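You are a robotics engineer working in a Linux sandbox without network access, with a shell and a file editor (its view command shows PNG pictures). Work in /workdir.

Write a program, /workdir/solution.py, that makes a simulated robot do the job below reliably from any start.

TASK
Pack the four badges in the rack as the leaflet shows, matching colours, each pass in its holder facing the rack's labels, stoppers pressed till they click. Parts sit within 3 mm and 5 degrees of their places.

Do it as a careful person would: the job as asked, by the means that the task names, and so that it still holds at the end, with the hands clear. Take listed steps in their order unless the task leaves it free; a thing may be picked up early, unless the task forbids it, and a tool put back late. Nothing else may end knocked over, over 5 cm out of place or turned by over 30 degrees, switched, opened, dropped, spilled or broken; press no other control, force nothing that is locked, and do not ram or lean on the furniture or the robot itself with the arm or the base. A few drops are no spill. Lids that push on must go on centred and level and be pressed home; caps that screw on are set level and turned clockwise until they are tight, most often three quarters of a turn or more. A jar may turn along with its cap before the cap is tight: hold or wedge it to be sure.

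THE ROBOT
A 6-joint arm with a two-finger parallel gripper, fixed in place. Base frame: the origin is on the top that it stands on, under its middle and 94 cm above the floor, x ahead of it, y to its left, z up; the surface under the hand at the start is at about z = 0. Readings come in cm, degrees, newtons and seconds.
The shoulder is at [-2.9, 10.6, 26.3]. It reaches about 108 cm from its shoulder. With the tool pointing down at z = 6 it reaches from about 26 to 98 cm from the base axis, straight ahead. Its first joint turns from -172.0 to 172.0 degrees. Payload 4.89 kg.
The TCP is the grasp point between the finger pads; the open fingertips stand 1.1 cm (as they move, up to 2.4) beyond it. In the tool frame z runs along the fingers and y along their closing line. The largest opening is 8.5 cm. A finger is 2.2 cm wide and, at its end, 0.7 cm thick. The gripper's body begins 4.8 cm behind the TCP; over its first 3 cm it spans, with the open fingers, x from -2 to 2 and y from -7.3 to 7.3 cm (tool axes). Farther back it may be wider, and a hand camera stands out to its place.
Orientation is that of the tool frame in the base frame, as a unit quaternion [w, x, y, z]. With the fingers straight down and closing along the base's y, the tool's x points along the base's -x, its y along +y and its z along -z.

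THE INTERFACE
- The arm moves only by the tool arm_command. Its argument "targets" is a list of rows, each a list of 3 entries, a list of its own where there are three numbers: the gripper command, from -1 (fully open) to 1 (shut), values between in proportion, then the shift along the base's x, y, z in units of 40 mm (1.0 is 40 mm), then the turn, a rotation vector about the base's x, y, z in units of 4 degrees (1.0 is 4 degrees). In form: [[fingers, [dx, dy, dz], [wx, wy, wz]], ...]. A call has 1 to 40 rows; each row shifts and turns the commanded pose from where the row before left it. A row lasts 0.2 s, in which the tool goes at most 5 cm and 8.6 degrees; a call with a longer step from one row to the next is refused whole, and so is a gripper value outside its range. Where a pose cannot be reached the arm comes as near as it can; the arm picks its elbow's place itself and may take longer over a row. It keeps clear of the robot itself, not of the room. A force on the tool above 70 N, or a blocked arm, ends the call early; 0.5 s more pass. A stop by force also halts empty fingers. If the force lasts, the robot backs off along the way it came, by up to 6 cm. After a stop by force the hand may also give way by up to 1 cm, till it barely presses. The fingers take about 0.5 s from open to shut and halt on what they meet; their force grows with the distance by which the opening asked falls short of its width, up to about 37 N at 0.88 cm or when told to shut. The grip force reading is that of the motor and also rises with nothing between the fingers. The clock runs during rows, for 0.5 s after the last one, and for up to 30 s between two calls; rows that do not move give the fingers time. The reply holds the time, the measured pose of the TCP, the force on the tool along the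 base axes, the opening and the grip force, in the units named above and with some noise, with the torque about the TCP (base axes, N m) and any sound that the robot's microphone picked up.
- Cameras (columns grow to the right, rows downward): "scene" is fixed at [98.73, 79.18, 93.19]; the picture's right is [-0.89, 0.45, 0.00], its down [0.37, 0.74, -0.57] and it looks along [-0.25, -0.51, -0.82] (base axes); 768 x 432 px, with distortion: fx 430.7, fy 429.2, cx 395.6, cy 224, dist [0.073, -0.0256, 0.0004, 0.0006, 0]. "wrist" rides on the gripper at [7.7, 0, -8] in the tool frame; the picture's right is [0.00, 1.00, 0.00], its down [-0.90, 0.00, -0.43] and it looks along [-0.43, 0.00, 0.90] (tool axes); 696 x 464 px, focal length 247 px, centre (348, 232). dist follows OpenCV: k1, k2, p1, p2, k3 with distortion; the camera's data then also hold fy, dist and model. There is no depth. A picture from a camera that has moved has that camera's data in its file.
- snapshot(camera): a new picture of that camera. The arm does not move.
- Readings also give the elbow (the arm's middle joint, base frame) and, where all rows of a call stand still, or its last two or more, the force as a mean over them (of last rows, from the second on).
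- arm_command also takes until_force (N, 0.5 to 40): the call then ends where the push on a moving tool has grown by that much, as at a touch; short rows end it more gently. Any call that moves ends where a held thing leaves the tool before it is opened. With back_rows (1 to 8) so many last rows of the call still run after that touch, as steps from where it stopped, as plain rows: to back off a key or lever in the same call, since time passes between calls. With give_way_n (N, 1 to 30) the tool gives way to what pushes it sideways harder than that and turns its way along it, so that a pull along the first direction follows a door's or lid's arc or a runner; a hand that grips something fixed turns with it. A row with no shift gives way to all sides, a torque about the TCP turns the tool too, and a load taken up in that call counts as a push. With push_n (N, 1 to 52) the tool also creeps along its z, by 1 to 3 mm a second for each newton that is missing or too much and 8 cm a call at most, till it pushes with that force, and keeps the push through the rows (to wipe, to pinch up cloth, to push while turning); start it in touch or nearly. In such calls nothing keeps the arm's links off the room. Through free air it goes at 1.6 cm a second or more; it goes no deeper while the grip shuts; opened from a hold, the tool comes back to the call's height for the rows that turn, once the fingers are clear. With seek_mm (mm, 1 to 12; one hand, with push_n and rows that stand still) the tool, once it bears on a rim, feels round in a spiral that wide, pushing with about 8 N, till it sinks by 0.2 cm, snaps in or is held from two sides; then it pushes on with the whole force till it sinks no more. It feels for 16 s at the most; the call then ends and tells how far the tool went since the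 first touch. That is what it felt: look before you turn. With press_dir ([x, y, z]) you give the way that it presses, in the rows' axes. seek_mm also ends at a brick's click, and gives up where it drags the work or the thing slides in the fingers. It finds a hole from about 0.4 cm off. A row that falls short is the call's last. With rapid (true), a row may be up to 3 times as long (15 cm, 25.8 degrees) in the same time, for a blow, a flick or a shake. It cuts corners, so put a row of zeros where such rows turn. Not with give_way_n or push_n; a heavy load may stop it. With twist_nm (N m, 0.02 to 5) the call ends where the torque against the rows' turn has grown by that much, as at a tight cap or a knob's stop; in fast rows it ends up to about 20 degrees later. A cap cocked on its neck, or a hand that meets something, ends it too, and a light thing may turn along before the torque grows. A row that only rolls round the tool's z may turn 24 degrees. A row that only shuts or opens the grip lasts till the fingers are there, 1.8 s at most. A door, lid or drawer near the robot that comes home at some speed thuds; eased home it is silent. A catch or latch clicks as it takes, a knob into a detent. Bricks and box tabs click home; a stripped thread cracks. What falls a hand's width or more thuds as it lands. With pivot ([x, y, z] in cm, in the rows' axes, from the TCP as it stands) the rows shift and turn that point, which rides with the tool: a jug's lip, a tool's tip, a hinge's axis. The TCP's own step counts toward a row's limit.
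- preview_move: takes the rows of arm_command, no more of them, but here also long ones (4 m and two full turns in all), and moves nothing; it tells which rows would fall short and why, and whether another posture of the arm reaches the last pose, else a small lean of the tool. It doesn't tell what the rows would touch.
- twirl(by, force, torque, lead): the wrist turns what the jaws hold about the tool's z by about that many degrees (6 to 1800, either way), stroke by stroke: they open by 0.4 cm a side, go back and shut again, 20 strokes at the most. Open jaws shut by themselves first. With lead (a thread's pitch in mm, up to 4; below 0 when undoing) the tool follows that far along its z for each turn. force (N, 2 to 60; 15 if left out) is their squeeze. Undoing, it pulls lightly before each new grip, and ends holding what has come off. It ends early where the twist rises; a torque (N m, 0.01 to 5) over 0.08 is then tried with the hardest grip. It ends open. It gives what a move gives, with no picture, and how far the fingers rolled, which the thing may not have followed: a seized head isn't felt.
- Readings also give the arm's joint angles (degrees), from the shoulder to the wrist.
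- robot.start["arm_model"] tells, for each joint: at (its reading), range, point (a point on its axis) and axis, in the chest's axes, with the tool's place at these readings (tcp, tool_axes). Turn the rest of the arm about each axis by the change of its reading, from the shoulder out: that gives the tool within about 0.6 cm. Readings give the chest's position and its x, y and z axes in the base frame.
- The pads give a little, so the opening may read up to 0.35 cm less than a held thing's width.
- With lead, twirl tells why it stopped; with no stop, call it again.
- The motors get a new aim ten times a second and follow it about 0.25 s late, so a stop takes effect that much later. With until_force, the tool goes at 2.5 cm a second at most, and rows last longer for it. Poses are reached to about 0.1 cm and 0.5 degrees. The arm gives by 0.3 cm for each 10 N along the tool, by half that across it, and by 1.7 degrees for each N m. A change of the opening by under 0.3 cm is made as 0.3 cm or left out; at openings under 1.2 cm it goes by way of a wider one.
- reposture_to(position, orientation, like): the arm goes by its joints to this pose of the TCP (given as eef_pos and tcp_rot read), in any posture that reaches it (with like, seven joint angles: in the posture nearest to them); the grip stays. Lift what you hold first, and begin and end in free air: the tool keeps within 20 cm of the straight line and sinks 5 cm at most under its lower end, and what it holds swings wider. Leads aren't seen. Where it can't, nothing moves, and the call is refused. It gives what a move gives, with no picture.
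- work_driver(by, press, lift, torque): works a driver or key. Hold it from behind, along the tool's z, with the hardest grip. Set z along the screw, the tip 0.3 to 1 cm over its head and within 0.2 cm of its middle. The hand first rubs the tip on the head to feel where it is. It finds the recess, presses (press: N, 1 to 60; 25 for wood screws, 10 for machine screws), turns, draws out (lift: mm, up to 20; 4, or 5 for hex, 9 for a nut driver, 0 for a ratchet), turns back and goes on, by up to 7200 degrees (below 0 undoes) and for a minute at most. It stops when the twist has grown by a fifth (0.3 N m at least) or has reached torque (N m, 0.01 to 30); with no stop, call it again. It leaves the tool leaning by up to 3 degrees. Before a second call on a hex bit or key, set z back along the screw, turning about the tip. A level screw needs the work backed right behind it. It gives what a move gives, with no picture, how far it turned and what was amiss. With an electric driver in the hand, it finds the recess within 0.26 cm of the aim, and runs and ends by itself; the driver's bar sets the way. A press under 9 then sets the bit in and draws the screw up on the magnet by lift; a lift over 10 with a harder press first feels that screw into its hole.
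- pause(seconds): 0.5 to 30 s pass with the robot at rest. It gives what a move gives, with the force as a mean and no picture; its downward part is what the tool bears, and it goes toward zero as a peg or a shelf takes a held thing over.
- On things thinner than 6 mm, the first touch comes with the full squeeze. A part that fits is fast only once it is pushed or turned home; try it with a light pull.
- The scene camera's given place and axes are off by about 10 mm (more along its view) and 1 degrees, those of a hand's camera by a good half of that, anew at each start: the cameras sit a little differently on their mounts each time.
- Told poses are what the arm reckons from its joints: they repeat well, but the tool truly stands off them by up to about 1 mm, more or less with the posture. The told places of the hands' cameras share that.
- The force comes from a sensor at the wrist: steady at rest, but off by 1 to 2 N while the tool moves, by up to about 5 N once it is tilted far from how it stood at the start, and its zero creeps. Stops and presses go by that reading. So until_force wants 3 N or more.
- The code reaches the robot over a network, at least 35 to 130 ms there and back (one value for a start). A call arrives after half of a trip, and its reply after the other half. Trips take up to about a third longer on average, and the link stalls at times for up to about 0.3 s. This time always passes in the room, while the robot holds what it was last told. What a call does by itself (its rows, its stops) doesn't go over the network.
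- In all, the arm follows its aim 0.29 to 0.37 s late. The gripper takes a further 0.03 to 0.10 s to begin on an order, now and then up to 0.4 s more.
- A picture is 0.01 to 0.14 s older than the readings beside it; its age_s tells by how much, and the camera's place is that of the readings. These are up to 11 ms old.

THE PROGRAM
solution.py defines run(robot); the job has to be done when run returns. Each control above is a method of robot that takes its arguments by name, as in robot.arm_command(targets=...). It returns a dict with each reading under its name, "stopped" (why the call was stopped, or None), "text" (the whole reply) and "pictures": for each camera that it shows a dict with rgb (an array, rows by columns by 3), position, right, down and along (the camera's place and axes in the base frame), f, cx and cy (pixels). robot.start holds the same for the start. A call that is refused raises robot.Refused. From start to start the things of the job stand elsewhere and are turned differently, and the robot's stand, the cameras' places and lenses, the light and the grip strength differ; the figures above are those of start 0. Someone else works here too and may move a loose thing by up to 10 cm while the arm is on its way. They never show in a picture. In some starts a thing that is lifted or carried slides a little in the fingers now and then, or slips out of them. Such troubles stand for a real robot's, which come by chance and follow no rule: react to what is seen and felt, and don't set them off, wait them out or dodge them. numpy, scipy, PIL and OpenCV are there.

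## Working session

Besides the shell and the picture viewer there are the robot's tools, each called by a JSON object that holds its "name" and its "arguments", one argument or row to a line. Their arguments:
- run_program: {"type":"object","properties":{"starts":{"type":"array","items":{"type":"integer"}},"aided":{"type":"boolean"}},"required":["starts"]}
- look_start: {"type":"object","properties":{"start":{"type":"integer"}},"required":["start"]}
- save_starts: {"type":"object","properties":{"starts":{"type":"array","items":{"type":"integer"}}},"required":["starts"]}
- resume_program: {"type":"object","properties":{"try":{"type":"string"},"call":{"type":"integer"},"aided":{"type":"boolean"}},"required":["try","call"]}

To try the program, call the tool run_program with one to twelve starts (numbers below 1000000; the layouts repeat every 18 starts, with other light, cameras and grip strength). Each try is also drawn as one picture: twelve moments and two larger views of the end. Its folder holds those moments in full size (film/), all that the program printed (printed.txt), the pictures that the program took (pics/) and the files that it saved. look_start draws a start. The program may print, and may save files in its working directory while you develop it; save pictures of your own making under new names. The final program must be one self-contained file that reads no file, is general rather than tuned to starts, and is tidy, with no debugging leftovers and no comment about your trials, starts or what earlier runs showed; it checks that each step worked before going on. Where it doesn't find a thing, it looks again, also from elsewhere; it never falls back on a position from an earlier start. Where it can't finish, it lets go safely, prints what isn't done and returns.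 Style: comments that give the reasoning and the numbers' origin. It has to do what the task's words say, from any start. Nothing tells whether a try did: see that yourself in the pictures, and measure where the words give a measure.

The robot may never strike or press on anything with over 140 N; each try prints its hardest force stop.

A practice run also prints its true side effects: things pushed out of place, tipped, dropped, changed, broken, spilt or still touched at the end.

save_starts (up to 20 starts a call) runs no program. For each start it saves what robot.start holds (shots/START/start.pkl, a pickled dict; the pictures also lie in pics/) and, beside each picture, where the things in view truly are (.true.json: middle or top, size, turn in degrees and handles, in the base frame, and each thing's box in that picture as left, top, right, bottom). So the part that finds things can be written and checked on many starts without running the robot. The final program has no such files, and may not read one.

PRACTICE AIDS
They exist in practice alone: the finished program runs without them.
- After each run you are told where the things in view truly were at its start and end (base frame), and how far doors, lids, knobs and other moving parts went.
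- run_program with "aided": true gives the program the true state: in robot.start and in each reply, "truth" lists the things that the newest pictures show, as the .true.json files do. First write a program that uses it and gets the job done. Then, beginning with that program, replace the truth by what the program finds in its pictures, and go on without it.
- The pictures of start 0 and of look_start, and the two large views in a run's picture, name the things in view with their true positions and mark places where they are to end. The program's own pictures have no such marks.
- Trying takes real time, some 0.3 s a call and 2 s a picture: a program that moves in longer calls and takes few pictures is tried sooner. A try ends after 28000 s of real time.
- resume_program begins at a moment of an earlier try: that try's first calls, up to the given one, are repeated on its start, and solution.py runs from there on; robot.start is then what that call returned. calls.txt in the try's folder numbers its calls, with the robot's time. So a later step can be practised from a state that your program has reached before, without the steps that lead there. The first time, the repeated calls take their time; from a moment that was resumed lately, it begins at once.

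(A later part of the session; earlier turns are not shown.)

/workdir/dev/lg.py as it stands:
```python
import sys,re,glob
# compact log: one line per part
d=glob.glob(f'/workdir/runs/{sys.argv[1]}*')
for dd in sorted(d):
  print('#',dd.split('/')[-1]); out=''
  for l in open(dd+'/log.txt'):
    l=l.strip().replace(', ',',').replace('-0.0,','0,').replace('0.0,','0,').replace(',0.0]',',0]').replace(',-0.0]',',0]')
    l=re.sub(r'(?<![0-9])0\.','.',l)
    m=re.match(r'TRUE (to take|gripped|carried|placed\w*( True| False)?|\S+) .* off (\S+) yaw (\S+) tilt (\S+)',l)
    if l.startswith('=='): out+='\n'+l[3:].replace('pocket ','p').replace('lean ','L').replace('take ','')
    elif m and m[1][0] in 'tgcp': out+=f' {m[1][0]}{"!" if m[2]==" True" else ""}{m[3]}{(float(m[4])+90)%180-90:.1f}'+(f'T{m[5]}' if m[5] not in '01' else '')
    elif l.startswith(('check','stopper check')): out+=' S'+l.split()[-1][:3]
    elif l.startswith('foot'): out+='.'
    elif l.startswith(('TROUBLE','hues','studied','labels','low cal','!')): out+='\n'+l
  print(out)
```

{"name": "run_program", "arguments": {
  "starts": [153,166,165,163,149,151,158,157,146,142,143,144],
  "aided": true
}}

```text
start 153: the program ran to its end; ended at 958 s after 410 calls; force stops 0; side effects: none; picture: runs/055_start153/film.png
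truly, at the start (base frame, cm): clear badge sleeve middle [58.1, -57.8, 6.8], turned 64.0 degrees; orange lanyard bundle middle [100.7, -2.1, 6.2], turned 63.0 degrees; visitor pass middle [87.0, -4.7, 5.3], turned 35.0 degrees; clear badge sleeve middle [62.8, -48.3, 6.8], turned 64.0 degrees; black lanyard bundle middle [108.2, -5.9, 6.2], turned 63.0 degrees; staff pass middle [83.5, 0.3, 5.3], turned 35.0 degrees; clear badge sleeve middle [51.3, -54.4, 6.8], turned 64.0 degrees; blue lanyard bundle middle [105.0, 6.5, 6.2], turned 63.0 degrees; contractor pass middle [80.7, -9.0, 5.3], turned 35.0 degrees; clear badge sleeve middle [56.0, -44.9, 6.8], turned 64.0 degrees; green lanyard bundle middle [112.5, 2.7, 6.2], turned 63.0 degrees; press pass middle [77.4, -4.3, 5.3], turned 35.0 degrees; sleeve stopper middle [75.6, 2.6, 0.9], turned -151.0 degrees; sleeve stopper middle [55.4, -22.2, 0.9], turned -83.0 degrees; sleeve stopper middle [47.0, -30.6, 0.9], turned -162.0 degrees; sleeve stopper middle [60.1, -10.1, 0.9], turned -22.0 degrees
truly, at the end (base frame, cm): clear badge sleeve middle [70.4, -35.8, 7.0], turned 45.0 degrees; orange lanyard bundle middle [70.5, -36.0, 6.7], turned 44.0 degrees; visitor pass middle [70.5, -36.0, 6.2], turned 45.0 degrees; clear badge sleeve middle [77.8, -28.5, 7.0], turned 45.0 degrees; black lanyard bundle middle [77.8, -28.6, 6.7], turned 45.0 degrees; staff pass middle [77.7, -28.7, 6.2], turned 45.0 degrees; clear badge sleeve middle [85.1, -21.2, 7.0], turned 45.0 degrees; blue lanyard bundle middle [85.2, -21.2, 6.7], turned 44.0 degrees; contractor pass middle [85.2, -21.2, 6.2], turned 44.0 degrees; clear badge sleeve middle [92.4, -13.8, 7.0], turned 45.0 degrees; green lanyard bundle middle [92.5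, -13.9, 6.7], turned 45.0 degrees; press pass middle [92.4, -14.0, 6.2], turned 45.0 degrees; sleeve stopper middle [70.4, -35.8, 13.1], turned -135.0 degrees; sleeve stopper middle [77.8, -28.5, 13.1], turned -135.0 degrees; sleeve stopper middle [92.4, -13.8, 13.1], turned -135.0 degrees; sleeve stopper middle [85.1, -21.2, 13.1], turned 45.0 degrees
All four badges are packed.

start 166: the program ran to its end; ended at 870 s after 381 calls; force stops 0; side effects: none; picture: runs/055_start166/film.png
truly, at the start (base frame, cm): clear badge sleeve middle [92.2, -14.4, 6.8], turned 157.0 degrees; orange lanyard bundle middle [15.7, -40.4, 6.2], turned 166.0 degrees; visitor pass middle [27.7, -32.0, 5.3], turned -180.0 degrees; clear badge sleeve middle [82.4, -10.2, 6.8], turned 157.0 degrees; black lanyard bundle middle [17.8, -32.2, 6.2], turned 166.0 degrees; staff pass middle [27.7, -38.0, 5.3], turned -180.0 degrees; clear badge sleeve middle [89.2, -21.4, 6.8], turned 157.0 degrees; blue lanyard bundle middle [6.4, -38.0, 6.2], turned 166.0 degrees; contractor pass middle [35.3, -32.0, 5.3], turned -180.0 degrees; clear badge sleeve middle [79.4, -17.2, 6.8], turned 157.0 degrees; green lanyard bundle middle [8.5, -29.8, 6.2], turned 166.0 degrees; press pass middle [35.3, -37.8, 5.3], turned -180.0 degrees; sleeve stopper middle [59.7, -36.2, 0.9], turned -20.0 degrees; sleeve stopper middle [85.1, -37.8, 0.9], turned 131.0 degrees; sleeve stopper middle [72.6, -34.6, 0.9], turned 36.0 degrees; sleeve stopper middle [48.8, -32.9, 0.9], turned -12.0 degrees
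truly, at the end (base frame, cm): clear badge sleeve middle [29.5, -19.9, 7.0], turned 180.0 degrees; orange lanyard bundle middle [60.6, -19.9, 6.7], turned 180.0 degrees; visitor pass middle [60.6, -19.9, 6.2], turned 180.0 degrees; clear badge sleeve middle [50.3, -19.9, 7.0], turned -180.0 degrees; black lanyard bundle middle [50.2, -19.9, 6.7], turned -180.0 degrees; staff pass middle [50.2, -19.9, 6.2], turned -180.0 degrees; clear badge sleeve middle [39.9, -19.9, 7.0], turned -180.0 degrees; blue lanyard bundle middle [39.8, -19.9, 6.7], turned -180.0 degrees; contractor pass middle [39.8, -19.9, 6.2], turned 180.0 degrees; clear badge sleeve middle [60.7, -19.9, 7.0], turned 180.0 degrees; green lanyard bundle middle [29.4, -19.9, 6.7], turned 180.0 degrees; press pass middle [29.4, -19.9, 6.2], turned 180.0 degrees; sleeve stopper middle [50.3, -19.9, 13.1], turned 0.0 degrees; sleeve stopper middle [39.9, -19.9, 13.1], turned 180.0 degrees; sleeve stopper middle [29.5, -19.9, 13.1], turned 0.0 degrees; sleeve stopper middle [60.7, -19.9, 13.1], turned 0.0 degrees
All four badges are packed.

start 165: the program ran to its end; ended at 1736 s after 713 calls; force stops 2, the hardest at 78 N; side effects: none; picture: runs/055_start165/film.png
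truly, at the start (base frame, cm): clear badge sleeve middle [68.7, -61.6, 6.8], turned 106.0 degrees; orange lanyard bundle middle [64.1, 8.4, 6.2], turned 91.0 degrees; visitor pass middle [65.6, -2.4, 5.3], turned 87.0 degrees; clear badge sleeve middle [65.8, -51.4, 6.8], turned 106.0 degrees; black lanyard bundle middle [72.5, 8.6, 6.2], turned 91.0 degrees; staff pass middle [59.6, -2.1, 5.3], turned 87.0 degrees; clear badge sleeve middle [61.4, -63.7, 6.8], turned 106.0 degrees; blue lanyard bundle middle [63.8, 18.0, 6.2], turned 91.0 degrees; contractor pass middle [65.2, -10.0, 5.3], turned 87.0 degrees; clear badge sleeve middle [58.4, -53.5, 6.8], turned 106.0 degrees; green lanyard bundle middle [72.2, 18.2, 6.2], turned 91.0 degrees; press pass middle [59.5, -9.7, 5.3], turned 87.0 degrees; sleeve stopper middle [64.0, -33.9, 0.9], turned 0.0 degrees; sleeve stopper middle [50.5, -12.5, 0.9], turned -29.0 degrees; sleeve stopper middle [52.1, -21.5, 0.9], turned -59.0 degrees; sleeve stopper middle [83.4, -66.8, 0.9], turned -179.0 degrees
truly, at the end (base frame, cm): clear badge sleeve middle [74.8, -2.3, 7.0], turned 88.0 degrees; orange lanyard bundle middle [74.0, -33.2, 6.7], turned 88.0 degrees; visitor pass middle [74.2, -23.4, 6.2], turned 88.0 degrees; clear badge sleeve middle [74.1, -23.1, 7.0], turned 88.0 degrees; black lanyard bundle middle [74.2, -23.3, 6.7], turned 88.0 degrees; staff pass middle [74.5, -12.7, 6.2], turned 88.0 degrees; clear badge sleeve middle [74.5, -12.7, 7.0], turned 88.0 degrees; blue lanyard bundle middle [74.5, -12.8, 6.7], turned 88.0 degrees; contractor pass middle [75.2, -1.3, 5.8], turned 88.0 degrees; clear badge sleeve middle [73.8, -33.5, 7.0], turned 88.0 degrees; green lanyard bundle middle [81.3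, 6.8, 0.6], turned 90.0 degrees; press pass middle [78.7, 6.0, 1.3], turned 90.0 degrees; sleeve stopper middle [74.1, -23.1, 13.1], turned 89.0 degrees; sleeve stopper middle [74.9, 7.3, 2.0], turned 87.0 degrees; sleeve stopper middle [74.5, -12.7, 13.1], turned -92.0 degrees; sleeve stopper middle [83.4, -66.8, 0.9], turned -179.0 degrees
Setback: a part slipped out of the fingers
Setback: a part slipped out of the fingers
Setback: the rack was not found again
Setback: the rack was not found again
Setback: the stopper was not felt in its place
Setback: the grip read 0.0 cm
Setback: the fingertips did not come down on the stopper
Setback: the fingertips did not come down on the stopper
Setback: stopped on the way: stopped in row 7: the force on the tool passed its limit at 78 N (the readings are from after the stop); the commanded pose is now the measured one
Stopped: too many tries at one part
Not done: badge 3 of 4 lacks its stopper
Not done: badge 4 of 4 lacks its stopper

start 163: the program ran to its end; ended at 916 s after 400 calls; force stops 0; side effects: none; picture: runs/055_start163/film.png
truly, at the start (base frame, cm): clear badge sleeve middle [69.7, -20.5, 6.8], turned 64.0 degrees; orange lanyard bundle middle [82.3, 47.5, 6.2], turned 96.0 degrees; visitor pass middle [65.9, 25.2, 5.3], turned 89.0 degrees; clear badge sleeve middle [74.4, -11.0, 6.8], turned 64.0 degrees; black lanyard bundle middle [90.6, 48.5, 6.2], turned 96.0 degrees; staff pass middle [59.9, 25.3, 5.3], turned 89.0 degrees; clear badge sleeve middle [62.9, -17.1, 6.8], turned 64.0 degrees; blue lanyard bundle middle [81.2, 57.1, 6.2], turned 96.0 degrees; contractor pass middle [65.7, 17.6, 5.3], turned 89.0 degrees; clear badge sleeve middle [67.6, -7.6, 6.8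], turned 64.0 degrees; green lanyard bundle middle [89.5, 58.0, 6.2], turned 96.0 degrees; press pass middle [60.0, 17.7, 5.3], turned 89.0 degrees; sleeve stopper middle [77.1, 16.9, 0.9], turned -115.0 degrees; sleeve stopper middle [95.2, 7.3, 0.9], turned -112.0 degrees; sleeve stopper middle [63.7, 5.3, 0.9], turned -82.0 degrees; sleeve stopper middle [74.9, 5.2, 0.9], turned 33.0 degrees
truly, at the end (base frame, cm): clear badge sleeve middle [85.1, 14.8, 7.0], turned 90.0 degrees; orange lanyard bundle middle [85.2, 4.4, 6.7], turned 90.0 degrees; visitor pass middle [85.2, 4.4, 6.2], turned 90.0 degrees; clear badge sleeve middle [85.2, 4.4, 7.0], turned 90.0 degrees; black lanyard bundle middle [85.2, 14.9, 6.7], turned 90.0 degrees; staff pass middle [85.2, 14.8, 6.2], turned 90.0 degrees; clear badge sleeve middle [85.1, 35.6, 7.0], turned 90.0 degrees; blue lanyard bundle middle [85.2, 25.3, 6.7], turned 90.0 degrees; contractor pass middle [85.2, 25.2, 6.2], turned 89.0 degrees; clear badge sleeve middle [85.1, 25.2, 7.0], turned 90.0 degrees; green lanyard bundle middle [85.1, 35.6, 6.7], turned 91.0 degrees; press pass middle [85.2, 35.7, 6.2], turned 91.0 degrees; sleeve stopper middle [85.2, 4.4, 13.1], turned -90.0 degrees; sleeve stopper middle [85.1, 25.2, 13.1], turned -90.0 degrees; sleeve stopper middle [85.1, 14.8, 13.1], turned -90.0 degrees; sleeve stopper middle [85.1, 35.6, 13.1], turned 90.0 degrees
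All four badges are packed.

start 149: the program ran to its end; ended at 928 s after 398 calls; force stops 0; side effects: none; picture: runs/055_start149/film.png
truly, at the start (base frame, cm): clear badge sleeve middle [64.8, -58.4, 6.8], turned 70.0 degrees; orange lanyard bundle middle [98.3, 4.7, 6.2], turned 74.0 degrees; visitor pass middle [89.8, -3.8, 5.3], turned 64.0 degrees; clear badge sleeve middle [68.4, -48.5, 6.8], turned 70.0 degrees; black lanyard bundle middle [106.4, 2.4, 6.2], turned 74.0 degrees; staff pass middle [84.4, -1.2, 5.3], turned 64.0 degrees; clear badge sleeve middle [57.6, -55.8, 6.8], turned 70.0 degrees; blue lanyard bundle middle [100.9, 13.9, 6.2], turned 74.0 degrees; contractor pass middle [86.5, -10.6, 5.3], turned 64.0 degrees; clear badge sleeve middle [61.2, -45.9, 6.8], turned 70.0 degrees; green lanyard bundle middle [109.0, 11.7, 6.2], turned 74.0 degrees; press pass middle [81.3, -8.1, 5.3], turned 64.0 degrees; sleeve stopper middle [59.8, -17.9, 0.9], turned 83.0 degrees; sleeve stopper middle [44.9, -31.2, 0.9], turned 59.0 degrees; sleeve stopper middle [77.0, 1.1, 0.9], turned -122.0 degrees; sleeve stopper middle [72.6, -15.7, 0.9], turned -175.0 degrees
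truly, at the end (base frame, cm): clear badge sleeve middle [99.5, -13.8, 7.0], turned -135.0 degrees; orange lanyard bundle middle [77.6, -35.8, 6.7], turned 45.0 degrees; visitor pass middle [77.5, -35.8, 6.2], turned 45.0 degrees; clear badge sleeve middle [92.2, -21.1, 7.0], turned 45.0 degrees; black lanyard bundle middle [84.9, -28.5, 6.7], turned 45.0 degrees; staff pass middle [84.9, -28.5, 6.2], turned 45.0 degrees; clear badge sleeve middle [77.5, -35.8, 7.0], turned 45.0 degrees; blue lanyard bundle middle [92.3, -21.1, 6.7], turned 45.0 degrees; contractor pass middle [92.4, -21.1, 6.2], turned 45.0 degrees; clear badge sleeve middle [84.9, -28.5, 7.0], turned 45.0 degrees; green lanyard bundle middle [99.6, -13.8, 6.7], turned 45.0 degrees; press pass middle [99.7, -13.9, 6.2], turned 45.0 degrees; sleeve stopper middle [92.2, -21.1, 13.1], turned 45.0 degrees; sleeve stopper middle [84.9, -28.5, 13.1], turned 45.0 degrees; sleeve stopper middle [77.5, -35.8, 13.1], turned -135.0 degrees; sleeve stopper middle [99.5, -13.8, 13.1], turned -135.0 degrees
All four badges are packed.

start 151: the program ran to its end; ended at 901 s after 417 calls; force stops 0; side effects: none; picture: runs/055_start151/film.png
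truly, at the start (base frame, cm): clear badge sleeve middle [100.0, 10.1, 6.8], turned 121.0 degrees; orange lanyard bundle middle [52.5, 66.6, 6.2], turned 130.0 degrees; visitor pass middle [47.7, 46.7, 5.3], turned 149.0 degrees; clear badge sleeve middle [94.5, 19.2, 6.8], turned 121.0 degrees; black lanyard bundle middle [59.0, 71.9, 6.2], turned 130.0 degrees; staff pass middle [44.6, 41.5, 5.3], turned 149.0 degrees; clear badge sleeve middle [93.5, 6.2, 6.8], turned 121.0 degrees; blue lanyard bundle middle [46.4, 74.0, 6.2], turned 130.0 degrees; contractor pass middle [54.2, 42.8, 5.3], turned 149.0 degrees; clear badge sleeve middle [88.0, 15.3, 6.8], turned 121.0 degrees; green lanyard bundle middle [52.8, 79.3, 6.2], turned 130.0 degrees; press pass middle [51.3, 37.9, 5.3], turned 149.0 degrees; sleeve stopper middle [67.7, 22.2, 0.9], turned 81.0 degrees; sleeve stopper middle [63.7, 31.2, 0.9], turned -84.0 degrees; sleeve stopper middle [78.9, 22.5, 0.9], turned -120.0 degrees; sleeve stopper middle [98.4, 42.3, 0.9], turned 50.0 degrees
truly, at the end (base frame, cm): clear badge sleeve middle [63.3, 57.1, 7.0], turned 135.0 degrees; orange lanyard bundle middle [85.5, 35.0, 6.7], turned 135.0 degrees; clear badge sleeve middle [70.7, 49.7, 7.0], turned 135.0 degrees; black lanyard bundle middle [78.0, 42.3, 6.7], turned 135.0 degrees; clear badge sleeve middle [78.1, 42.3, 7.0], turned 135.0 degrees; blue lanyard bundle middle [70.8, 49.7, 6.7], turned 135.0 degrees; clear badge sleeve middle [85.4, 35.0, 7.0], turned 135.0 degrees; green lanyard bundle middle [63.3, 57.1, 6.7], turned 135.0 degrees; sleeve stopper middle [85.4, 35.0, 13.1], turned 135.0 degrees; sleeve stopper middle [70.7, 49.7, 13.1], turned -45.0 degrees; sleeve stopper middle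 [78.1, 42.3, 13.1], turned -45.0 degrees; sleeve stopper middle [63.3, 57.1, 13.1], turned -45.0 degrees; badge packing rack middle [74.3, 46.0, 2.0], turned 135.0 degrees; pass stand middle [49.5, 42.3, 1.6], turned 149.0 degrees
All four badges are packed.

start 158: the program ran to its end; ended at 900 s after 413 calls; force stops 0; side effects: none; picture: runs/055_start158/film.png
truly, at the start (base frame, cm): clear badge sleeve middle [93.0, 7.1, 6.8], turned 134.0 degrees; orange lanyard bundle middle [28.3, 48.5, 6.2], turned 98.0 degrees; visitor pass middle [49.6, 38.0, 5.3], turned 120.0 degrees; clear badge sleeve middle [85.6, 14.7, 6.8], turned 134.0 degrees; black lanyard bundle middle [36.6, 49.6, 6.2], turned 98.0 degrees; staff pass middle [44.5, 34.9, 5.3], turned 120.0 degrees; clear badge sleeve middle [87.5, 1.8, 6.8], turned 134.0 degrees; blue lanyard bundle middle [26.9, 58.0, 6.2], turned 98.0 degrees; contractor pass middle [53.5, 31.4, 5.3], turned 120.0 degrees; clear badge sleeve middle [80.1, 9.4, 6.8], turned 134.0 degrees; green lanyard bundle middle [35.2, 59.2, 6.2], turned 98.0 degrees; press pass middle [48.5, 28.5, 5.3], turned 120.0 degrees; sleeve stopper middle [102.3, 19.9, 0.9], turned 169.0 degrees; sleeve stopper middle [71.5, 18.6, 0.9], turned 174.0 degrees; sleeve stopper middle [65.0, 26.4, 0.9], turned 132.0 degrees; sleeve stopper middle [74.2, 0.1, 0.9], turned -38.0 degrees
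truly, at the end (base frame, cm): clear badge sleeve middle [56.2, 50.0, 7.0], turned 135.0 degrees; orange lanyard bundle middle [78.2, 27.9, 6.7], turned 135.0 degrees; visitor pass middle [78.2, 27.9, 6.2], turned 134.0 degrees; clear badge sleeve middle [70.9, 35.3, 7.0], turned 135.0 degrees; black lanyard bundle middle [70.7, 35.5, 6.7], turned 135.0 degrees; staff pass middle [70.7, 35.5, 6.2], turned 135.0 degrees; clear badge sleeve middle [63.6, 42.6, 7.0], turned 135.0 degrees; blue lanyard bundle middle [63.6, 42.5, 6.7], turned 135.0 degrees; contractor pass middle [63.6, 42.5, 6.2], turned 135.0 degrees; clear badge sleeve middle [78.3, 27.9, 7.0], turned 135.0 degrees; green lanyard bundle middle [56.2, 50.1, 6.7], turned 135.0 degrees; press pass middle [56.2, 50.0, 6.2], turned 136.0 degrees; sleeve stopper middle [56.2, 50.0, 13.1], turned -45.0 degrees; sleeve stopper middle [70.9, 35.3, 13.1], turned 135.0 degrees; sleeve stopper middle [78.3, 27.9, 13.1], turned 135.0 degrees; sleeve stopper middle [63.6, 42.6, 13.1], turned -45.0 degrees
Setback: a part slipped out of the fingers
All four badges are packed.

start 157: the program ran to its end; ended at 894 s after 399 calls; force stops 0; side effects: none; picture: runs/055_start157/film.png
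truly, at the start (base frame, cm): clear badge sleeve middle [70.5, -12.7, 6.8], turned 74.0 degrees; orange lanyard bundle middle [74.8, 60.3, 6.2], turned 82.0 degrees; visitor pass middle [77.1, 40.5, 5.3], turned 72.0 degrees; clear badge sleeve middle [73.4, -2.5, 6.8], turned 74.0 degrees; black lanyard bundle middle [83.1, 59.1, 6.2], turned 82.0 degrees; staff pass middle [71.3, 42.3, 5.3], turned 72.0 degrees; clear badge sleeve middle [63.2, -10.7, 6.8], turned 74.0 degrees; blue lanyard bundle middle [76.1, 69.8, 6.2], turned 82.0 degrees; contractor pass middle [74.8, 33.3, 5.3], turned 72.0 degrees; clear badge sleeve middle [66.1, -0.5, 6.8], turned 74.0 degrees; green lanyard bundle middle [84.4, 68.6, 6.2], turned 82.0 degrees; press pass middle [69.3, 35.0, 5.3], turned 72.0 degrees; sleeve stopper middle [59.2, 39.7, 0.9], turned 4.0 degrees; sleeve stopper middle [94.6, -5.3, 0.9], turned -93.0 degrees; sleeve stopper middle [72.7, 20.3, 0.9], turned 13.0 degrees; sleeve stopper middle [60.1, 10.9, 0.9], turned -90.0 degrees
truly, at the end (base frame, cm): clear badge sleeve middle [85.1, 24.7, 7.0], turned 90.0 degrees; orange lanyard bundle middle [85.1, 14.3, 6.7], turned 90.0 degrees; clear badge sleeve middle [85.2, 45.5, 7.0], turned 90.0 degrees; black lanyard bundle middle [85.2, 24.7, 6.7], turned 90.0 degrees; clear badge sleeve middle [85.1, 35.1, 7.0], turned 90.0 degrees; blue lanyard bundle middle [85.1, 35.1, 6.7], turned 90.0 degrees; clear badge sleeve middle [85.1, 14.3, 7.0], turned 90.0 degrees; green lanyard bundle middle [85.2, 45.6, 6.7], turned 89.0 degrees; sleeve stopper middle [85.1, 35.1, 13.1], turned -90.0 degrees; sleeve stopper middle [85.1, 24.7, 13.1], turned -90.0 degrees; sleeve stopper middle [85.2, 45.5, 13.1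], turned 90.0 degrees; sleeve stopper middle [85.1, 14.3, 13.1], turned -90.0 degrees; badge packing rack middle [85.1, 30.0, 2.0], turned 90.0 degrees; pass stand middle [73.2, 37.7, 1.6], turned 72.0 degrees; holder stand middle [79.6, 64.3, 1.4], turned 82.0 degrees
All four badges are packed.

start 146: the program ran to its end; ended at 915 s after 406 calls; force stops 0; side effects: none; picture: runs/055_start146/film.png
truly, at the start (base frame, cm): clear badge sleeve middle [103.5, 6.9, 6.8], turned 115.0 degrees; orange lanyard bundle middle [52.4, 59.2, 6.2], turned 155.0 degrees; visitor pass middle [59.7, 40.2, 5.3], turned 136.0 degrees; clear badge sleeve middle [99.0, 16.5, 6.8], turned 115.0 degrees; black lanyard bundle middle [56.0, 66.7, 6.2], turned 155.0 degrees; staff pass middle [55.5, 35.9, 5.3], turned 136.0 degrees; clear badge sleeve middle [96.7, 3.7, 6.8], turned 115.0 degrees; blue lanyard bundle middle [43.7, 63.3, 6.2], turned 155.0 degrees; contractor pass middle [65.1, 34.9, 5.3], turned 136.0 degrees; clear badge sleeve middle [92.2, 13.3, 6.8], turned 115.0 degrees; green lanyard bundle middle [47.3, 70.9, 6.2], turned 155.0 degrees; press pass middle [61.1, 30.8, 5.3], turned 136.0 degrees; sleeve stopper middle [73.4, 12.1, 0.9], turned -94.0 degrees; sleeve stopper middle [79.2, 2.3, 0.9], turned 41.0 degrees; sleeve stopper middle [68.9, 25.9, 0.9], turned -173.0 degrees; sleeve stopper middle [60.9, 17.9, 0.9], turned -20.0 degrees
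truly, at the end (base frame, cm): clear badge sleeve middle [63.3, 50.0, 7.0], turned 135.0 degrees; orange lanyard bundle middle [85.5, 28.1, 6.7], turned 135.0 degrees; visitor pass middle [85.4, 28.1, 6.2], turned 135.0 degrees; clear badge sleeve middle [70.7, 42.7, 7.0], turned 135.0 degrees; black lanyard bundle middle [78.0, 35.3, 6.7], turned 135.0 degrees; staff pass middle [78.0, 35.3, 6.2], turned 135.0 degrees; clear badge sleeve middle [78.1, 35.3, 7.0], turned 135.0 degrees; blue lanyard bundle middle [70.6, 42.8, 6.7], turned 135.0 degrees; contractor pass middle [70.7, 42.7, 6.2], turned 135.0 degrees; clear badge sleeve middle [85.4, 28.0, 7.0], turned 135.0 degrees; green lanyard bundle middle [63.3, 50.0, 6.7], turned 135.0 degrees; press pass middle [63.3, 50.0, 6.2], turned 135.0 degrees; sleeve stopper middle [85.4, 28.0, 13.1], turned -45.0 degrees; sleeve stopper middle [70.7, 42.7, 13.1], turned 135.0 degrees; sleeve stopper middle [63.3, 50.0, 13.1], turned 135.0 degrees; sleeve stopper middle [78.1, 35.3, 13.1], turned -45.0 degrees
All four badges are packed.

start 142: the program ran to its end; ended at 911 s after 406 calls; force stops 0; side effects: none; picture: runs/055_start142/film.png
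truly, at the start (base frame, cm): clear badge sleeve middle [82.6, -22.5, 6.8], turned 77.0 degrees; orange lanyard bundle middle [77.3, 51.2, 6.2], turned 86.0 degrees; visitor pass middle [72.6, 32.3, 5.3], turned 93.0 degrees; clear badge sleeve middle [85.0, -12.2, 6.8], turned 77.0 degrees; black lanyard bundle middle [85.7, 50.7, 6.2], turned 86.0 degrees; staff pass middle [66.6, 32.0, 5.3], turned 93.0 degrees; clear badge sleeve middle [75.2, -20.7, 6.8], turned 77.0 degrees; blue lanyard bundle middle [77.9, 60.8, 6.2], turned 86.0 degrees; contractor pass middle [72.9, 24.7, 5.3], turned 93.0 degrees; clear badge sleeve middle [77.6, -10.4, 6.8], turned 77.0 degrees; green lanyard bundle middle [86.3, 60.3, 6.2], turned 86.0 degrees; press pass middle [67.2, 24.5, 5.3], turned 93.0 degrees; sleeve stopper middle [64.4, 13.0, 0.9], turned 30.0 degrees; sleeve stopper middle [66.0, -3.0, 0.9], turned 90.0 degrees; sleeve stopper middle [64.2, -17.9, 0.9], turned 159.0 degrees; sleeve stopper middle [74.8, 10.7, 0.9], turned -170.0 degrees
truly, at the end (base frame, cm): clear badge sleeve middle [85.2, 14.7, 7.0], turned 90.0 degrees; orange lanyard bundle middle [85.2, 4.4, 6.7], turned 90.0 degrees; clear badge sleeve middle [85.2, 4.4, 7.0], turned 90.0 degrees; black lanyard bundle middle [85.2, 14.8, 6.7], turned 90.0 degrees; clear badge sleeve middle [85.2, 35.6, 7.0], turned 90.0 degrees; blue lanyard bundle middle [85.2, 25.3, 6.7], turned 90.0 degrees; clear badge sleeve middle [85.2, 25.3, 7.0], turned 90.0 degrees; green lanyard bundle middle [85.2, 35.7, 6.7], turned 90.0 degrees; sleeve stopper middle [85.2, 25.3, 13.1], turned 90.0 degrees; sleeve stopper middle [85.2, 14.7, 13.1], turned 90.0 degrees; sleeve stopper middle [85.2, 4.4, 13.1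], turned -90.0 degrees; sleeve stopper middle [85.2, 35.6, 13.1], turned -90.0 degrees; badge packing rack middle [85.1, 20.0, 2.0], turned 90.0 degrees; pass stand middle [69.9, 28.4, 1.6], turned 93.0 degrees
All four badges are packed.

start 143: the program ran to its end; ended at 1181 s after 511 calls; force stops 0; side effects: none; picture: runs/055_start143/film.png
truly, at the start (base frame, cm): clear badge sleeve middle [73.7, -18.3, 6.8], turned 87.0 degrees; orange lanyard bundle middle [72.0, 54.4, 6.2], turned 120.0 degrees; visitor pass middle [70.3, 41.7, 5.3], turned 81.0 degrees; clear badge sleeve middle [74.3, -7.7, 6.8], turned 87.0 degrees; black lanyard bundle middle [79.3, 58.6, 6.2], turned 120.0 degrees; staff pass middle [64.4, 42.7, 5.3], turned 81.0 degrees; clear badge sleeve middle [66.1, -17.9, 6.8], turned 87.0 degrees; blue lanyard bundle middle [67.3, 62.8, 6.2], turned 120.0 degrees; contractor pass middle [69.1, 34.2, 5.3], turned 81.0 degrees; clear badge sleeve middle [66.7, -7.3, 6.8], turned 87.0 degrees; green lanyard bundle middle [74.5, 66.9, 6.2], turned 120.0 degrees; press pass middle [63.5, 35.2, 5.3], turned 81.0 degrees; sleeve stopper middle [62.5, 4.3, 0.9], turned 68.0 degrees; sleeve stopper middle [48.2, 5.7, 0.9], turned 119.0 degrees; sleeve stopper middle [61.8, 24.1, 0.9], turned 6.0 degrees; sleeve stopper middle [70.7, 15.3, 0.9], turned 19.0 degrees
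truly, at the end (base frame, cm): clear badge sleeve middle [80.2, 19.9, 7.0], turned 90.0 degrees; orange lanyard bundle middle [80.1, 9.7, 6.7], turned 90.0 degrees; visitor pass middle [80.1, 9.8, 6.2], turned 90.0 degrees; clear badge sleeve middle [80.1, 9.4, 7.0], turned 90.0 degrees; black lanyard bundle middle [80.2, 20.2, 6.7], turned 91.0 degrees; staff pass middle [80.2, 20.1, 6.2], turned 91.0 degrees; clear badge sleeve middle [80.1, 30.3, 7.0], turned 90.0 degrees; blue lanyard bundle middle [80.1, 30.3, 6.7], turned 90.0 degrees; contractor pass middle [80.1, 30.3, 6.2], turned 90.0 degrees; clear badge sleeve middle [80.1, 40.6, 7.0], turned 90.0 degrees; green lanyard bundle middle [80.2, 40.9, 6.7], turned 90.0 degrees; press pass middle [80.2, 41.0, 6.2], turned 90.0 degrees; sleeve stopper middle [80.1, 30.3, 13.1], turned 90.0 degrees; sleeve stopper middle [80.2, 19.9, 13.1], turned 90.0 degrees; sleeve stopper middle [80.1, 9.4, 13.1], turned -90.0 degrees; sleeve stopper middle [80.1, 40.6, 13.1], turned 90.0 degrees
Setback: the grip read 0.0 cm
All four badges are packed.

start 144: the program ran to its end; ended at 896 s after 393 calls; force stops 0; side effects: none; picture: runs/055_start144/film.png
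truly, at the start (base frame, cm): clear badge sleeve middle [78.4, -9.5, 6.8], turned 91.0 degrees; orange lanyard bundle middle [62.5, 59.5, 6.2], turned 97.0 degrees; visitor pass middle [71.5, 48.5, 5.3], turned 87.0 degrees; clear badge sleeve middle [78.1, 1.1, 6.8], turned 91.0 degrees; black lanyard bundle middle [70.9, 60.4, 6.2], turned 97.0 degrees; staff pass middle [65.5, 48.8, 5.3], turned 87.0 degrees; clear badge sleeve middle [70.8, -9.7, 6.8], turned 91.0 degrees; blue lanyard bundle middle [61.4, 69.0, 6.2], turned 97.0 degrees; contractor pass middle [71.1, 40.9, 5.3], turned 87.0 degrees; clear badge sleeve middle [70.5, 0.9, 6.8], turned 91.0 degrees; green lanyard bundle middle [69.8, 70.0, 6.2], turned 97.0 degrees; press pass middle [65.3, 41.2, 5.3], turned 87.0 degrees; sleeve stopper middle [58.9, 48.8, 0.9], turned -118.0 degrees; sleeve stopper middle [52.9, 3.4, 0.9], turned 103.0 degrees; sleeve stopper middle [60.2, 23.7, 0.9], turned -83.0 degrees; sleeve stopper middle [70.1, 18.6, 0.9], turned 31.0 degrees
truly, at the end (base frame, cm): clear badge sleeve middle [80.1, 14.4, 7.0], turned 90.0 degrees; orange lanyard bundle middle [80.2, 14.4, 6.7], turned 90.0 degrees; visitor pass middle [80.2, 14.5, 6.2], turned 90.0 degrees; clear badge sleeve middle [80.1, 24.8, 7.0], turned 90.0 degrees; black lanyard bundle middle [80.2, 24.8, 6.7], turned 90.0 degrees; staff pass middle [80.2, 24.7, 6.2], turned 90.0 degrees; clear badge sleeve middle [80.1, 35.2, 7.0], turned 90.0 degrees; blue lanyard bundle middle [80.2, 35.2, 6.7], turned 90.0 degrees; contractor pass middle [80.2, 35.1, 6.2], turned 90.0 degrees; clear badge sleeve middle [80.1, 45.6, 7.0], turned 90.0 degrees; green lanyard bundle middle [80.2, 45.7, 6.7], turned 90.0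 degrees; press pass middle [80.3, 45.6, 6.2], turned 90.0 degrees; sleeve stopper middle [80.1, 14.4, 13.1], turned -90.0 degrees; sleeve stopper middle [80.1, 24.8, 13.1], turned 90.0 degrees; sleeve stopper middle [80.1, 35.2, 13.1], turned -90.0 degrees; sleeve stopper middle [80.1, 45.6, 13.1], turned 90.0 degrees
Setback: a part slipped out of the fingers
All four badges are packed.
```

```bash
cd /workdir && python dev/lg.py 055_start165 | cut -c1-260 | head -90; python dev/end.py 055
```

```text
# 055_start165

labels [.12,1.59] [[.72,-1.47,-1.15],[.22,-.41,-1.9],[-.47,.48,-1.0],[-.61,-.82,-1.21]]
low calibration [75.1,-19.94,-89.92] .87 [8.1,-.18,-8.54]
studied sleeve [63.56,-57.5,106.05] .84 2
sleeve (5.3,3.8) (None,0) p0 L.0 S.8 t[-.06,.06,0]-0.2 g[-.09,.01,0]-0.1
! hand 98.3 26.0 [-.06,.05,-.32] tilt 0 [14.5,26.2] w 2.06 c[-.06,.05,-.32]-0.3 S.82... p[-.05,0,0]-0.1
sleeve (5.3,-3.8) (None,0) p1 L.0 S.9 t[-.06,-.02,0]-0.2 g[-.06,-.01,0]-0.1 c[-.02,0,.04]-0.4 S.82... p[-.15,-.02,0]0.0
sleeve (-5.3,3.8) (None,0) p2 L.0 S.84 t[-.06,.01,0]-0.2 g[-.06,.02,0]-0.3 c[-.1,0,-.02]-0.2 S.83... p[-.05,-.02,0]0.0
sleeve (-5.3,-3.8) (None,0) p3 L.0 S.94 t[-.04,.04,0]-0.1 g[-.04,.03,0]-0.3
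! hand 234.6 26.0 [-.06,-.03,-.24] tilt 0 [14.6,26.2] w 2.06 c[-.06,-.03,-.24]0.3 S.73....
! gauge .27... p[-.07,-.02,0]0.0
studied bundle [68.12,13.38,91.48] .88 2
hues [[.03,.03,-1.26],[.53,-.37,-.96],[-.35,-.25,-1.05],[-.23,.36,-1.01]] ('black','orange','green','blue') votes [-5.41,-5.42,-5.37,-5.07]
bundle (-4.8,4.2) ('orange',180) p0 L.0 S.87 t[.06,.04,0]-0.5 g[.07,.21,0]-0.5 c[.07,.18,.02]-0.2 S.6
! studied rack [.58,0,.08] .77 2 c[.08,.16,.06]-0.2... p[-.91,.08,0]-0.1
bundle (4.8,4.2) ('blue',180) p2 L.0 S.99 t[.05,.08,0]-0.5 g[.05,.15,0]0.4 c[.03,.17,.05]-0.2 S.73... p[-.82,.03,0]-0.2
bundle (-4.8,-4.2) ('black',180) p1 L.0 S.93 t[.08,.04,0]-0.6 g[.09,.15,0]0.4
! lost [72.46,8.66,20.02] []
! setback a part slipped out of the fingers
! truth []
bundle (-4.8,-4.2) ('black',180) p1 L.0 S.98 t[.1,-.04,0]-0.6 g[.11,.19,0]0.2
! lost [72.5,8.71,18.69] []
! setback a part slipped out of the fingers
! truth []
bundle (-4.8,-4.2) ('black',180) p1 L.0 S.99 t[.13,.03,0]0.2 g[.13,.14,0]0.2 c[.13,.17,-.03]-0.4 S.69....
! gauge .0....... p[-.85,.11,0]-0.1
bundle (4.8,-4.2) ('green',180) p3 L.0 S.79 t[.13,-.01,0]0.1 g[.14,.14,0]0.1 c[.09,.16,.01]0.0 S.49
! studied rack [-10.36,0,-.25] .65 2
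! hand 570.3 27.0 [.11,.19,-.71] tilt 0 [15.4,25.8] w .17 c[.11,.19,-.71]0.0 S.02
! studied rack [-12.34,-.42,2.69] .49 2 c[.06,.17,-.67]-0.4 S.34
! studied rack [-10.42,-.37,1.42] .38 2
! put back
! lost [72.35,18.38,19.33] []
! setback the rack was not found again
! truth []
slide bundle [-.36,1.97,15.0] [4.8,4.2] L.0 S.91
! slid [-.03,.01,-.33] None
bundle (4.8,-4.2) ('green',180) p3 L.0 S.97 t[-.04,.04,0]-0.6 g[-.01,.15,0]0.4 c[-.03,.17,.01]0.1 S.09
! studied rack [1.29,.34,-2.51] .45 2 c[.03,.17,.04]0.0 S.0
! studied rack [10.38,.04,-.07] .59 2 c[.02,.14,-.01]0.0 S.11
! studied rack [-.01,-.17,.72] .64 2 c[0,.18,-.02]-0.5... p[-.22,6.32,-6.1]6.3T90
slide bundle [-.13,-1.99,-14.71] [4.8,4.2] L.0 S.97
! slid [-.01,0,.04] None
studied pass [62.49,-5.99,87.04] .86 2
hues [[-.65,.62,-1.15],[-.88,-.67,-1.34],[.75,-1.68,-1.25],[.18,-.12,-1.69]] ('blue','green','orange','black') votes [-4.78,-4.72,-4.79,-4.73]
pass (3.8,3.0) ('black',180) p1 L.0 S.92 t[.03,-.11,.02]-0.1T2 g[.02,.05,.02]-0.2 c[0,-.01,.01]0.5 S.64............ p[-.08,.02,.02]-0.1
pass (-3.8,3.0) ('green',180) p3 L.0 S.9 t[.03,.17,.02]-0.1T2 g[.04,-.01,.02]-0.3 c[.07,.04,.01]-0.2 S.47............ p[.09,3.59,-4.88]0.0T87
pass (3.8,-3.0) ('orange',180) p0 L.0 S.9 t[.03,-.13,.02]-0.1T2 g[.02,.04,.02]-0.2 c[.09,.02,-.02]0.1 S.59............ p[.17,.09,.02]-0.1
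pass (-3.8,-3.0) ('blue',180) p2 L.0 S1.0 t[.04,-.17,.02]-0.1T2 g[.03,.03,.02]0.1 c[.03,.03,-.04]0.0 S.57............ p[-1.11,.5,-.38]0.9T5
stopper [64.07,-33.84,-.25] p0 L.0 S1.0 t[-.02,-.01,.05]0.1 g[-.02,0,.05]-0.1 c[-.02,-.04,-.02]0.3 S.68.. p![-.11,-.08,.05]0.5
stopper [52.12,-21.41,120.77] p1 L.0 S1.0 t[-.08,.01,.05]0.5 g[-.08,.02,.05]0.6 c[-.04,.02,-.01]0.5 S.59.. p![-.08,-.11,.05]-0.2
stopper [50.54,-12.44,150.88] p3 L.0 S.98 t[-.02,.05,.05]-0.1 g[-.02,.07,.05]0.7
! hand 1086.9 28.0 [-.06,0,-.21] tilt 0 [24.5,26.3] w 2.06 c[-.06,0,-.21]0.0 S.17
! studied rack [-10.4,-.54,1.68] .51 2 c[-.09,-.06,-.19]0.3 S.16
! studied rack [-12.29,-.66,5.8] .37 2
! put back
! lost [50.45,-12.51,7.3] [('contractor p',[75.6,-3.2,5.8],5),('green lanyar',[81.2,6.4,.6],90),('press pass',[78.7,6.0,1.3],87)]
! tracked 6 .67 [50.58,-12.47,1.41] z [-.01,-.02,-1.0] y [-.48,-.88,.02] t[.03,.01,.51]-0.1
! tracked 10 .67 [50.57,-12.48,.83] z [.01,.02,1.0] y [.48,.88,-.03] t[.04,0,.07]-0.1
! tracked 0 0 [0,0,0] z [0,0,1.0] t[.04,-.02,.08]-0.1
! setback the rack was not found again
! truth [('contractor p',[75.6,-3.2,5.8],5),('green lanyar',[81.2,6.4,.6],90),('press pass',[78.7,6.0,1.3],87)]
stopper [50.57,-12.47,-28.89] p3 L.0 S.81 t[.02,.01,.05]-0.1 g[.02,.02,.05]0.0 c[-.08,-.02,-.03]0.2 S.06
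! studied rack [10.42,.27,-1.99] .62 2 c[-.04,.03,.06]0.0 S.44..
! lost [75.1,6.09,16.58] [('contractor p',[75.6,-3.2,5.8],5),('green lanyar',[81.2,6.4,.6],90),('press pass',[78.7,6.0,1.3],87)]
! tracked 6 .13 [71.04,18.25,3.24] z [-.98,-.03,-.18] y [-.17,-.08,.98] t[12.35,-.96,-3.35]-2.3T3
! tracked 14 .32 [71.04,-16.17,1.1] z [1.0,0,.04] y [-.04,-.05,1.0] t[1.94,11.74,4.66]-0.1
! tracked 11 .27 [71.03,-16.04,1.23] z [1.0,0,.03] y [-.03,-.08,1.0] t[2.16,11.59,4.57]-0.1
! tracked 0 0 [0,0,0] z [1.0,0,0] t[1.59,11.85,4.16]0.1
! setback the stopper was not felt in its place
! truth [('contractor p',[75.6,-3.2,5.8],5),('green lanyar',[81.2,6.4,.6],90),('press pass',[78.7,6.0,1.3],87)]
! picks 4
! onward 270 82
stand up stopper [63.12,-16.63,1.05] .0 grasp [0,.98,.49] L110.0
! lost [70.46,-16.48,7.58] [('contractor p',[75.6,-3.2,5.8],5),('green lanyar',[81.2,6.4,.6],90),('press pass',[78.7,6.0,1.3],87)]
! tracked 6 .44 [74.19,-33.87,5.8] z [1.0,.01,.01] y [-.01,-.01,1.0] t[8.82,7.21,1.2]0.2
! tracked 10 .48 [75.96,-34.59,2.75] z [-.99,0,.1] y [.1,.02,.99] t[-9.25,10.43,1.84]1.0
! tracked 11 .52 [75.94,-34.6,2.79] z [-.99,0,.12] y [.12,.01,.99] t[-9.38,10.28,1.91]0.9
! tracked 0 0 [0,0,0] z [-.99,0,.12] t[-9.38,10.28,1.91]0.9
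! setback the grip read .0 cm
! truth [('contractor p',[75.6,-3.1,5.8],5),('green lanyar',[81.2,6.4,.6],90),('press pass',[78.7,6.0,1.3],87)]
! picks 0
drag stopper 3 0 L.0
! lost [76.15,-36.53,10.16] [('contractor p',[75.6,-3.1,5.8],5),('green lanyar',[81.2,6.4,.6],90),('press pass',[78.7,6.0,1.3],87)]
! tracked 6 .76 [74.63,-34.75,3.14] z [-1.0,.07,0] y [-.01,-.11,.99] t[-10.64,8.86,.79]2.1
! tracked 10 .68 [74.64,-34.67,3.15] z [-1.0,.07,-.02] y [-.03,-.14,.99] t[-10.82,8.55,.66]2.1
! tracked 0 0 [0,0,0] z [-1.0,.07,0] t[-9.37,12.25,.8]1.8
! setback the fingertips did not come down on the stopper
! truth [('contractor p',[75.5,-3.3,5.8],6),('green lanyar',[81.2,6.4,.6],90),('press pass',[78.7,6.0,1.3],87)]
055_start142 est
    sl  -0.04,+0.08  +0.06,+0.07  -0.14,+0.07  -0.04,+0.07
    bu  -0.04,+0.08  -0.04,+0.07  -0.14,+0.07  -0.14,+0.07
    pa  -0.04,+0.08  -0.04,+0.07  -0.24,+0.07  -0.14,+0.07
055_start143 est
    sl  +0.63,+0.06  +0.53,+0.18  +0.53,+0.09  +0.63,+0.10
    bu  +0.33,+0.06  +0.23,+0.18  +0.53,+0.09  +0.33,+0.20
    pa  +0.23,+0.06  +0.33,+0.18  +0.53,+0.09  +0.23,+0.20
055_start144 est
    sl  -0.03,+0.10  -0.03,+0.06  -0.03,+0.02  -0.03,-0.01
    bu  -0.03,+0.20  -0.03,+0.16  -0.03,+0.12  -0.13,+0.09
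    pa  -0.13,+0.20  +0.07,+0.16  +0.07,+0.12  -0.03,+0.19
055_start146 est
    sl  -0.03,+0.08  +0.05,+0.07  -0.02,+0.06  -0.01,-0.02
    bu  -0.03,+0.22  -0.02,+0.00  -0.16,+0.06  -0.01,-0.02
    pa  -0.10,+0.15  -0.02,+0.00  -0.02,+0.06  -0.01,-0.02
055_start149 est
    sl  +0.02,-0.01  +0.03,+0.04  +0.03,-0.05  +0.11,-0.07
    bu  -0.05,+0.06  +0.03,+0.04  -0.04,+0.02  +0.04,-0.00
    pa  +0.02,-0.01  +0.03,+0.04  -0.11,+0.09  +0.04,+0.14
055_start151 est
    sl  +0.14,-0.06  +0.21,-0.02  +0.15,+0.02  +0.08,+0.07
    bu  +0.21,+0.01  +0.14,-0.09  +0.22,+0.09  +0.08,+0.07
    pa  +0.07,+0.01  +0.07,-0.02  +0.15,+0.02  +0.16,-0.01
055_start153 est
    sl  -0.05,-0.03  -0.05,-0.00  +0.03,-0.05  +0.04,-0.16
    bu  +0.02,+0.18  +0.03,+0.07  -0.04,+0.02  +0.04,-0.02
    pa  +0.02,+0.18  +0.17,+0.07  -0.04,+0.02  +0.18,-0.02
055_start157 est
    sl  +0.03,-0.03  +0.03,-0.04  +0.03,-0.05  +0.03,+0.04
    bu  +0.03,-0.03  +0.03,+0.06  +0.03,-0.05  -0.07,+0.04
    pa  -0.07,+0.07  +0.03,+0.06  +0.03,-0.05  -0.07,-0.06
055_start158 est
    sl  +0.13,+0.02  +0.07,+0.03  +0.15,+0.04  +0.08,+0.05
    bu  +0.06,-0.05  -0.21,+0.03  +0.22,-0.03  +0.01,+0.12
    pa  +0.06,-0.05  -0.21,+0.03  +0.22,-0.03  +0.08,+0.05
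055_start163 est
    sl  +0.05,+0.14  +0.05,+0.04  +0.05,+0.05  +0.05,+0.05
    bu  +0.05,+0.14  -0.05,+0.14  -0.05,+0.15  +0.05,+0.05
    pa  +0.05,+0.14  +0.05,+0.14  +0.05,+0.15  -0.05,+0.15
055_start165 est
    sl  -1.98,-1.02 YAW-2  -1.98,-0.62 YAW-2  -1.98,-0.31 YAW-2  ?
    bu  -1.78,-0.93 YAW-2 COLOUR  -1.88,-0.62 YAW-2 COLOUR  ?  ?
    pa  -1.68,-0.93 YAW-2  -1.98,-0.62 YAW-2  -2.97,+0.09 YAW-2 Z5.80 T5  ?
055_start166 est
    sl  +0.11,+0.07  +0.11,+0.05  +0.11,+0.02  +0.11,+0.00
    bu  +0.01,+0.07  +0.01,+0.05  +0.01,+0.02  +0.01,+0.00
    pa  +0.01,+0.07  +0.01,+0.05  +0.01,+0.02  +0.01,+0.00
```

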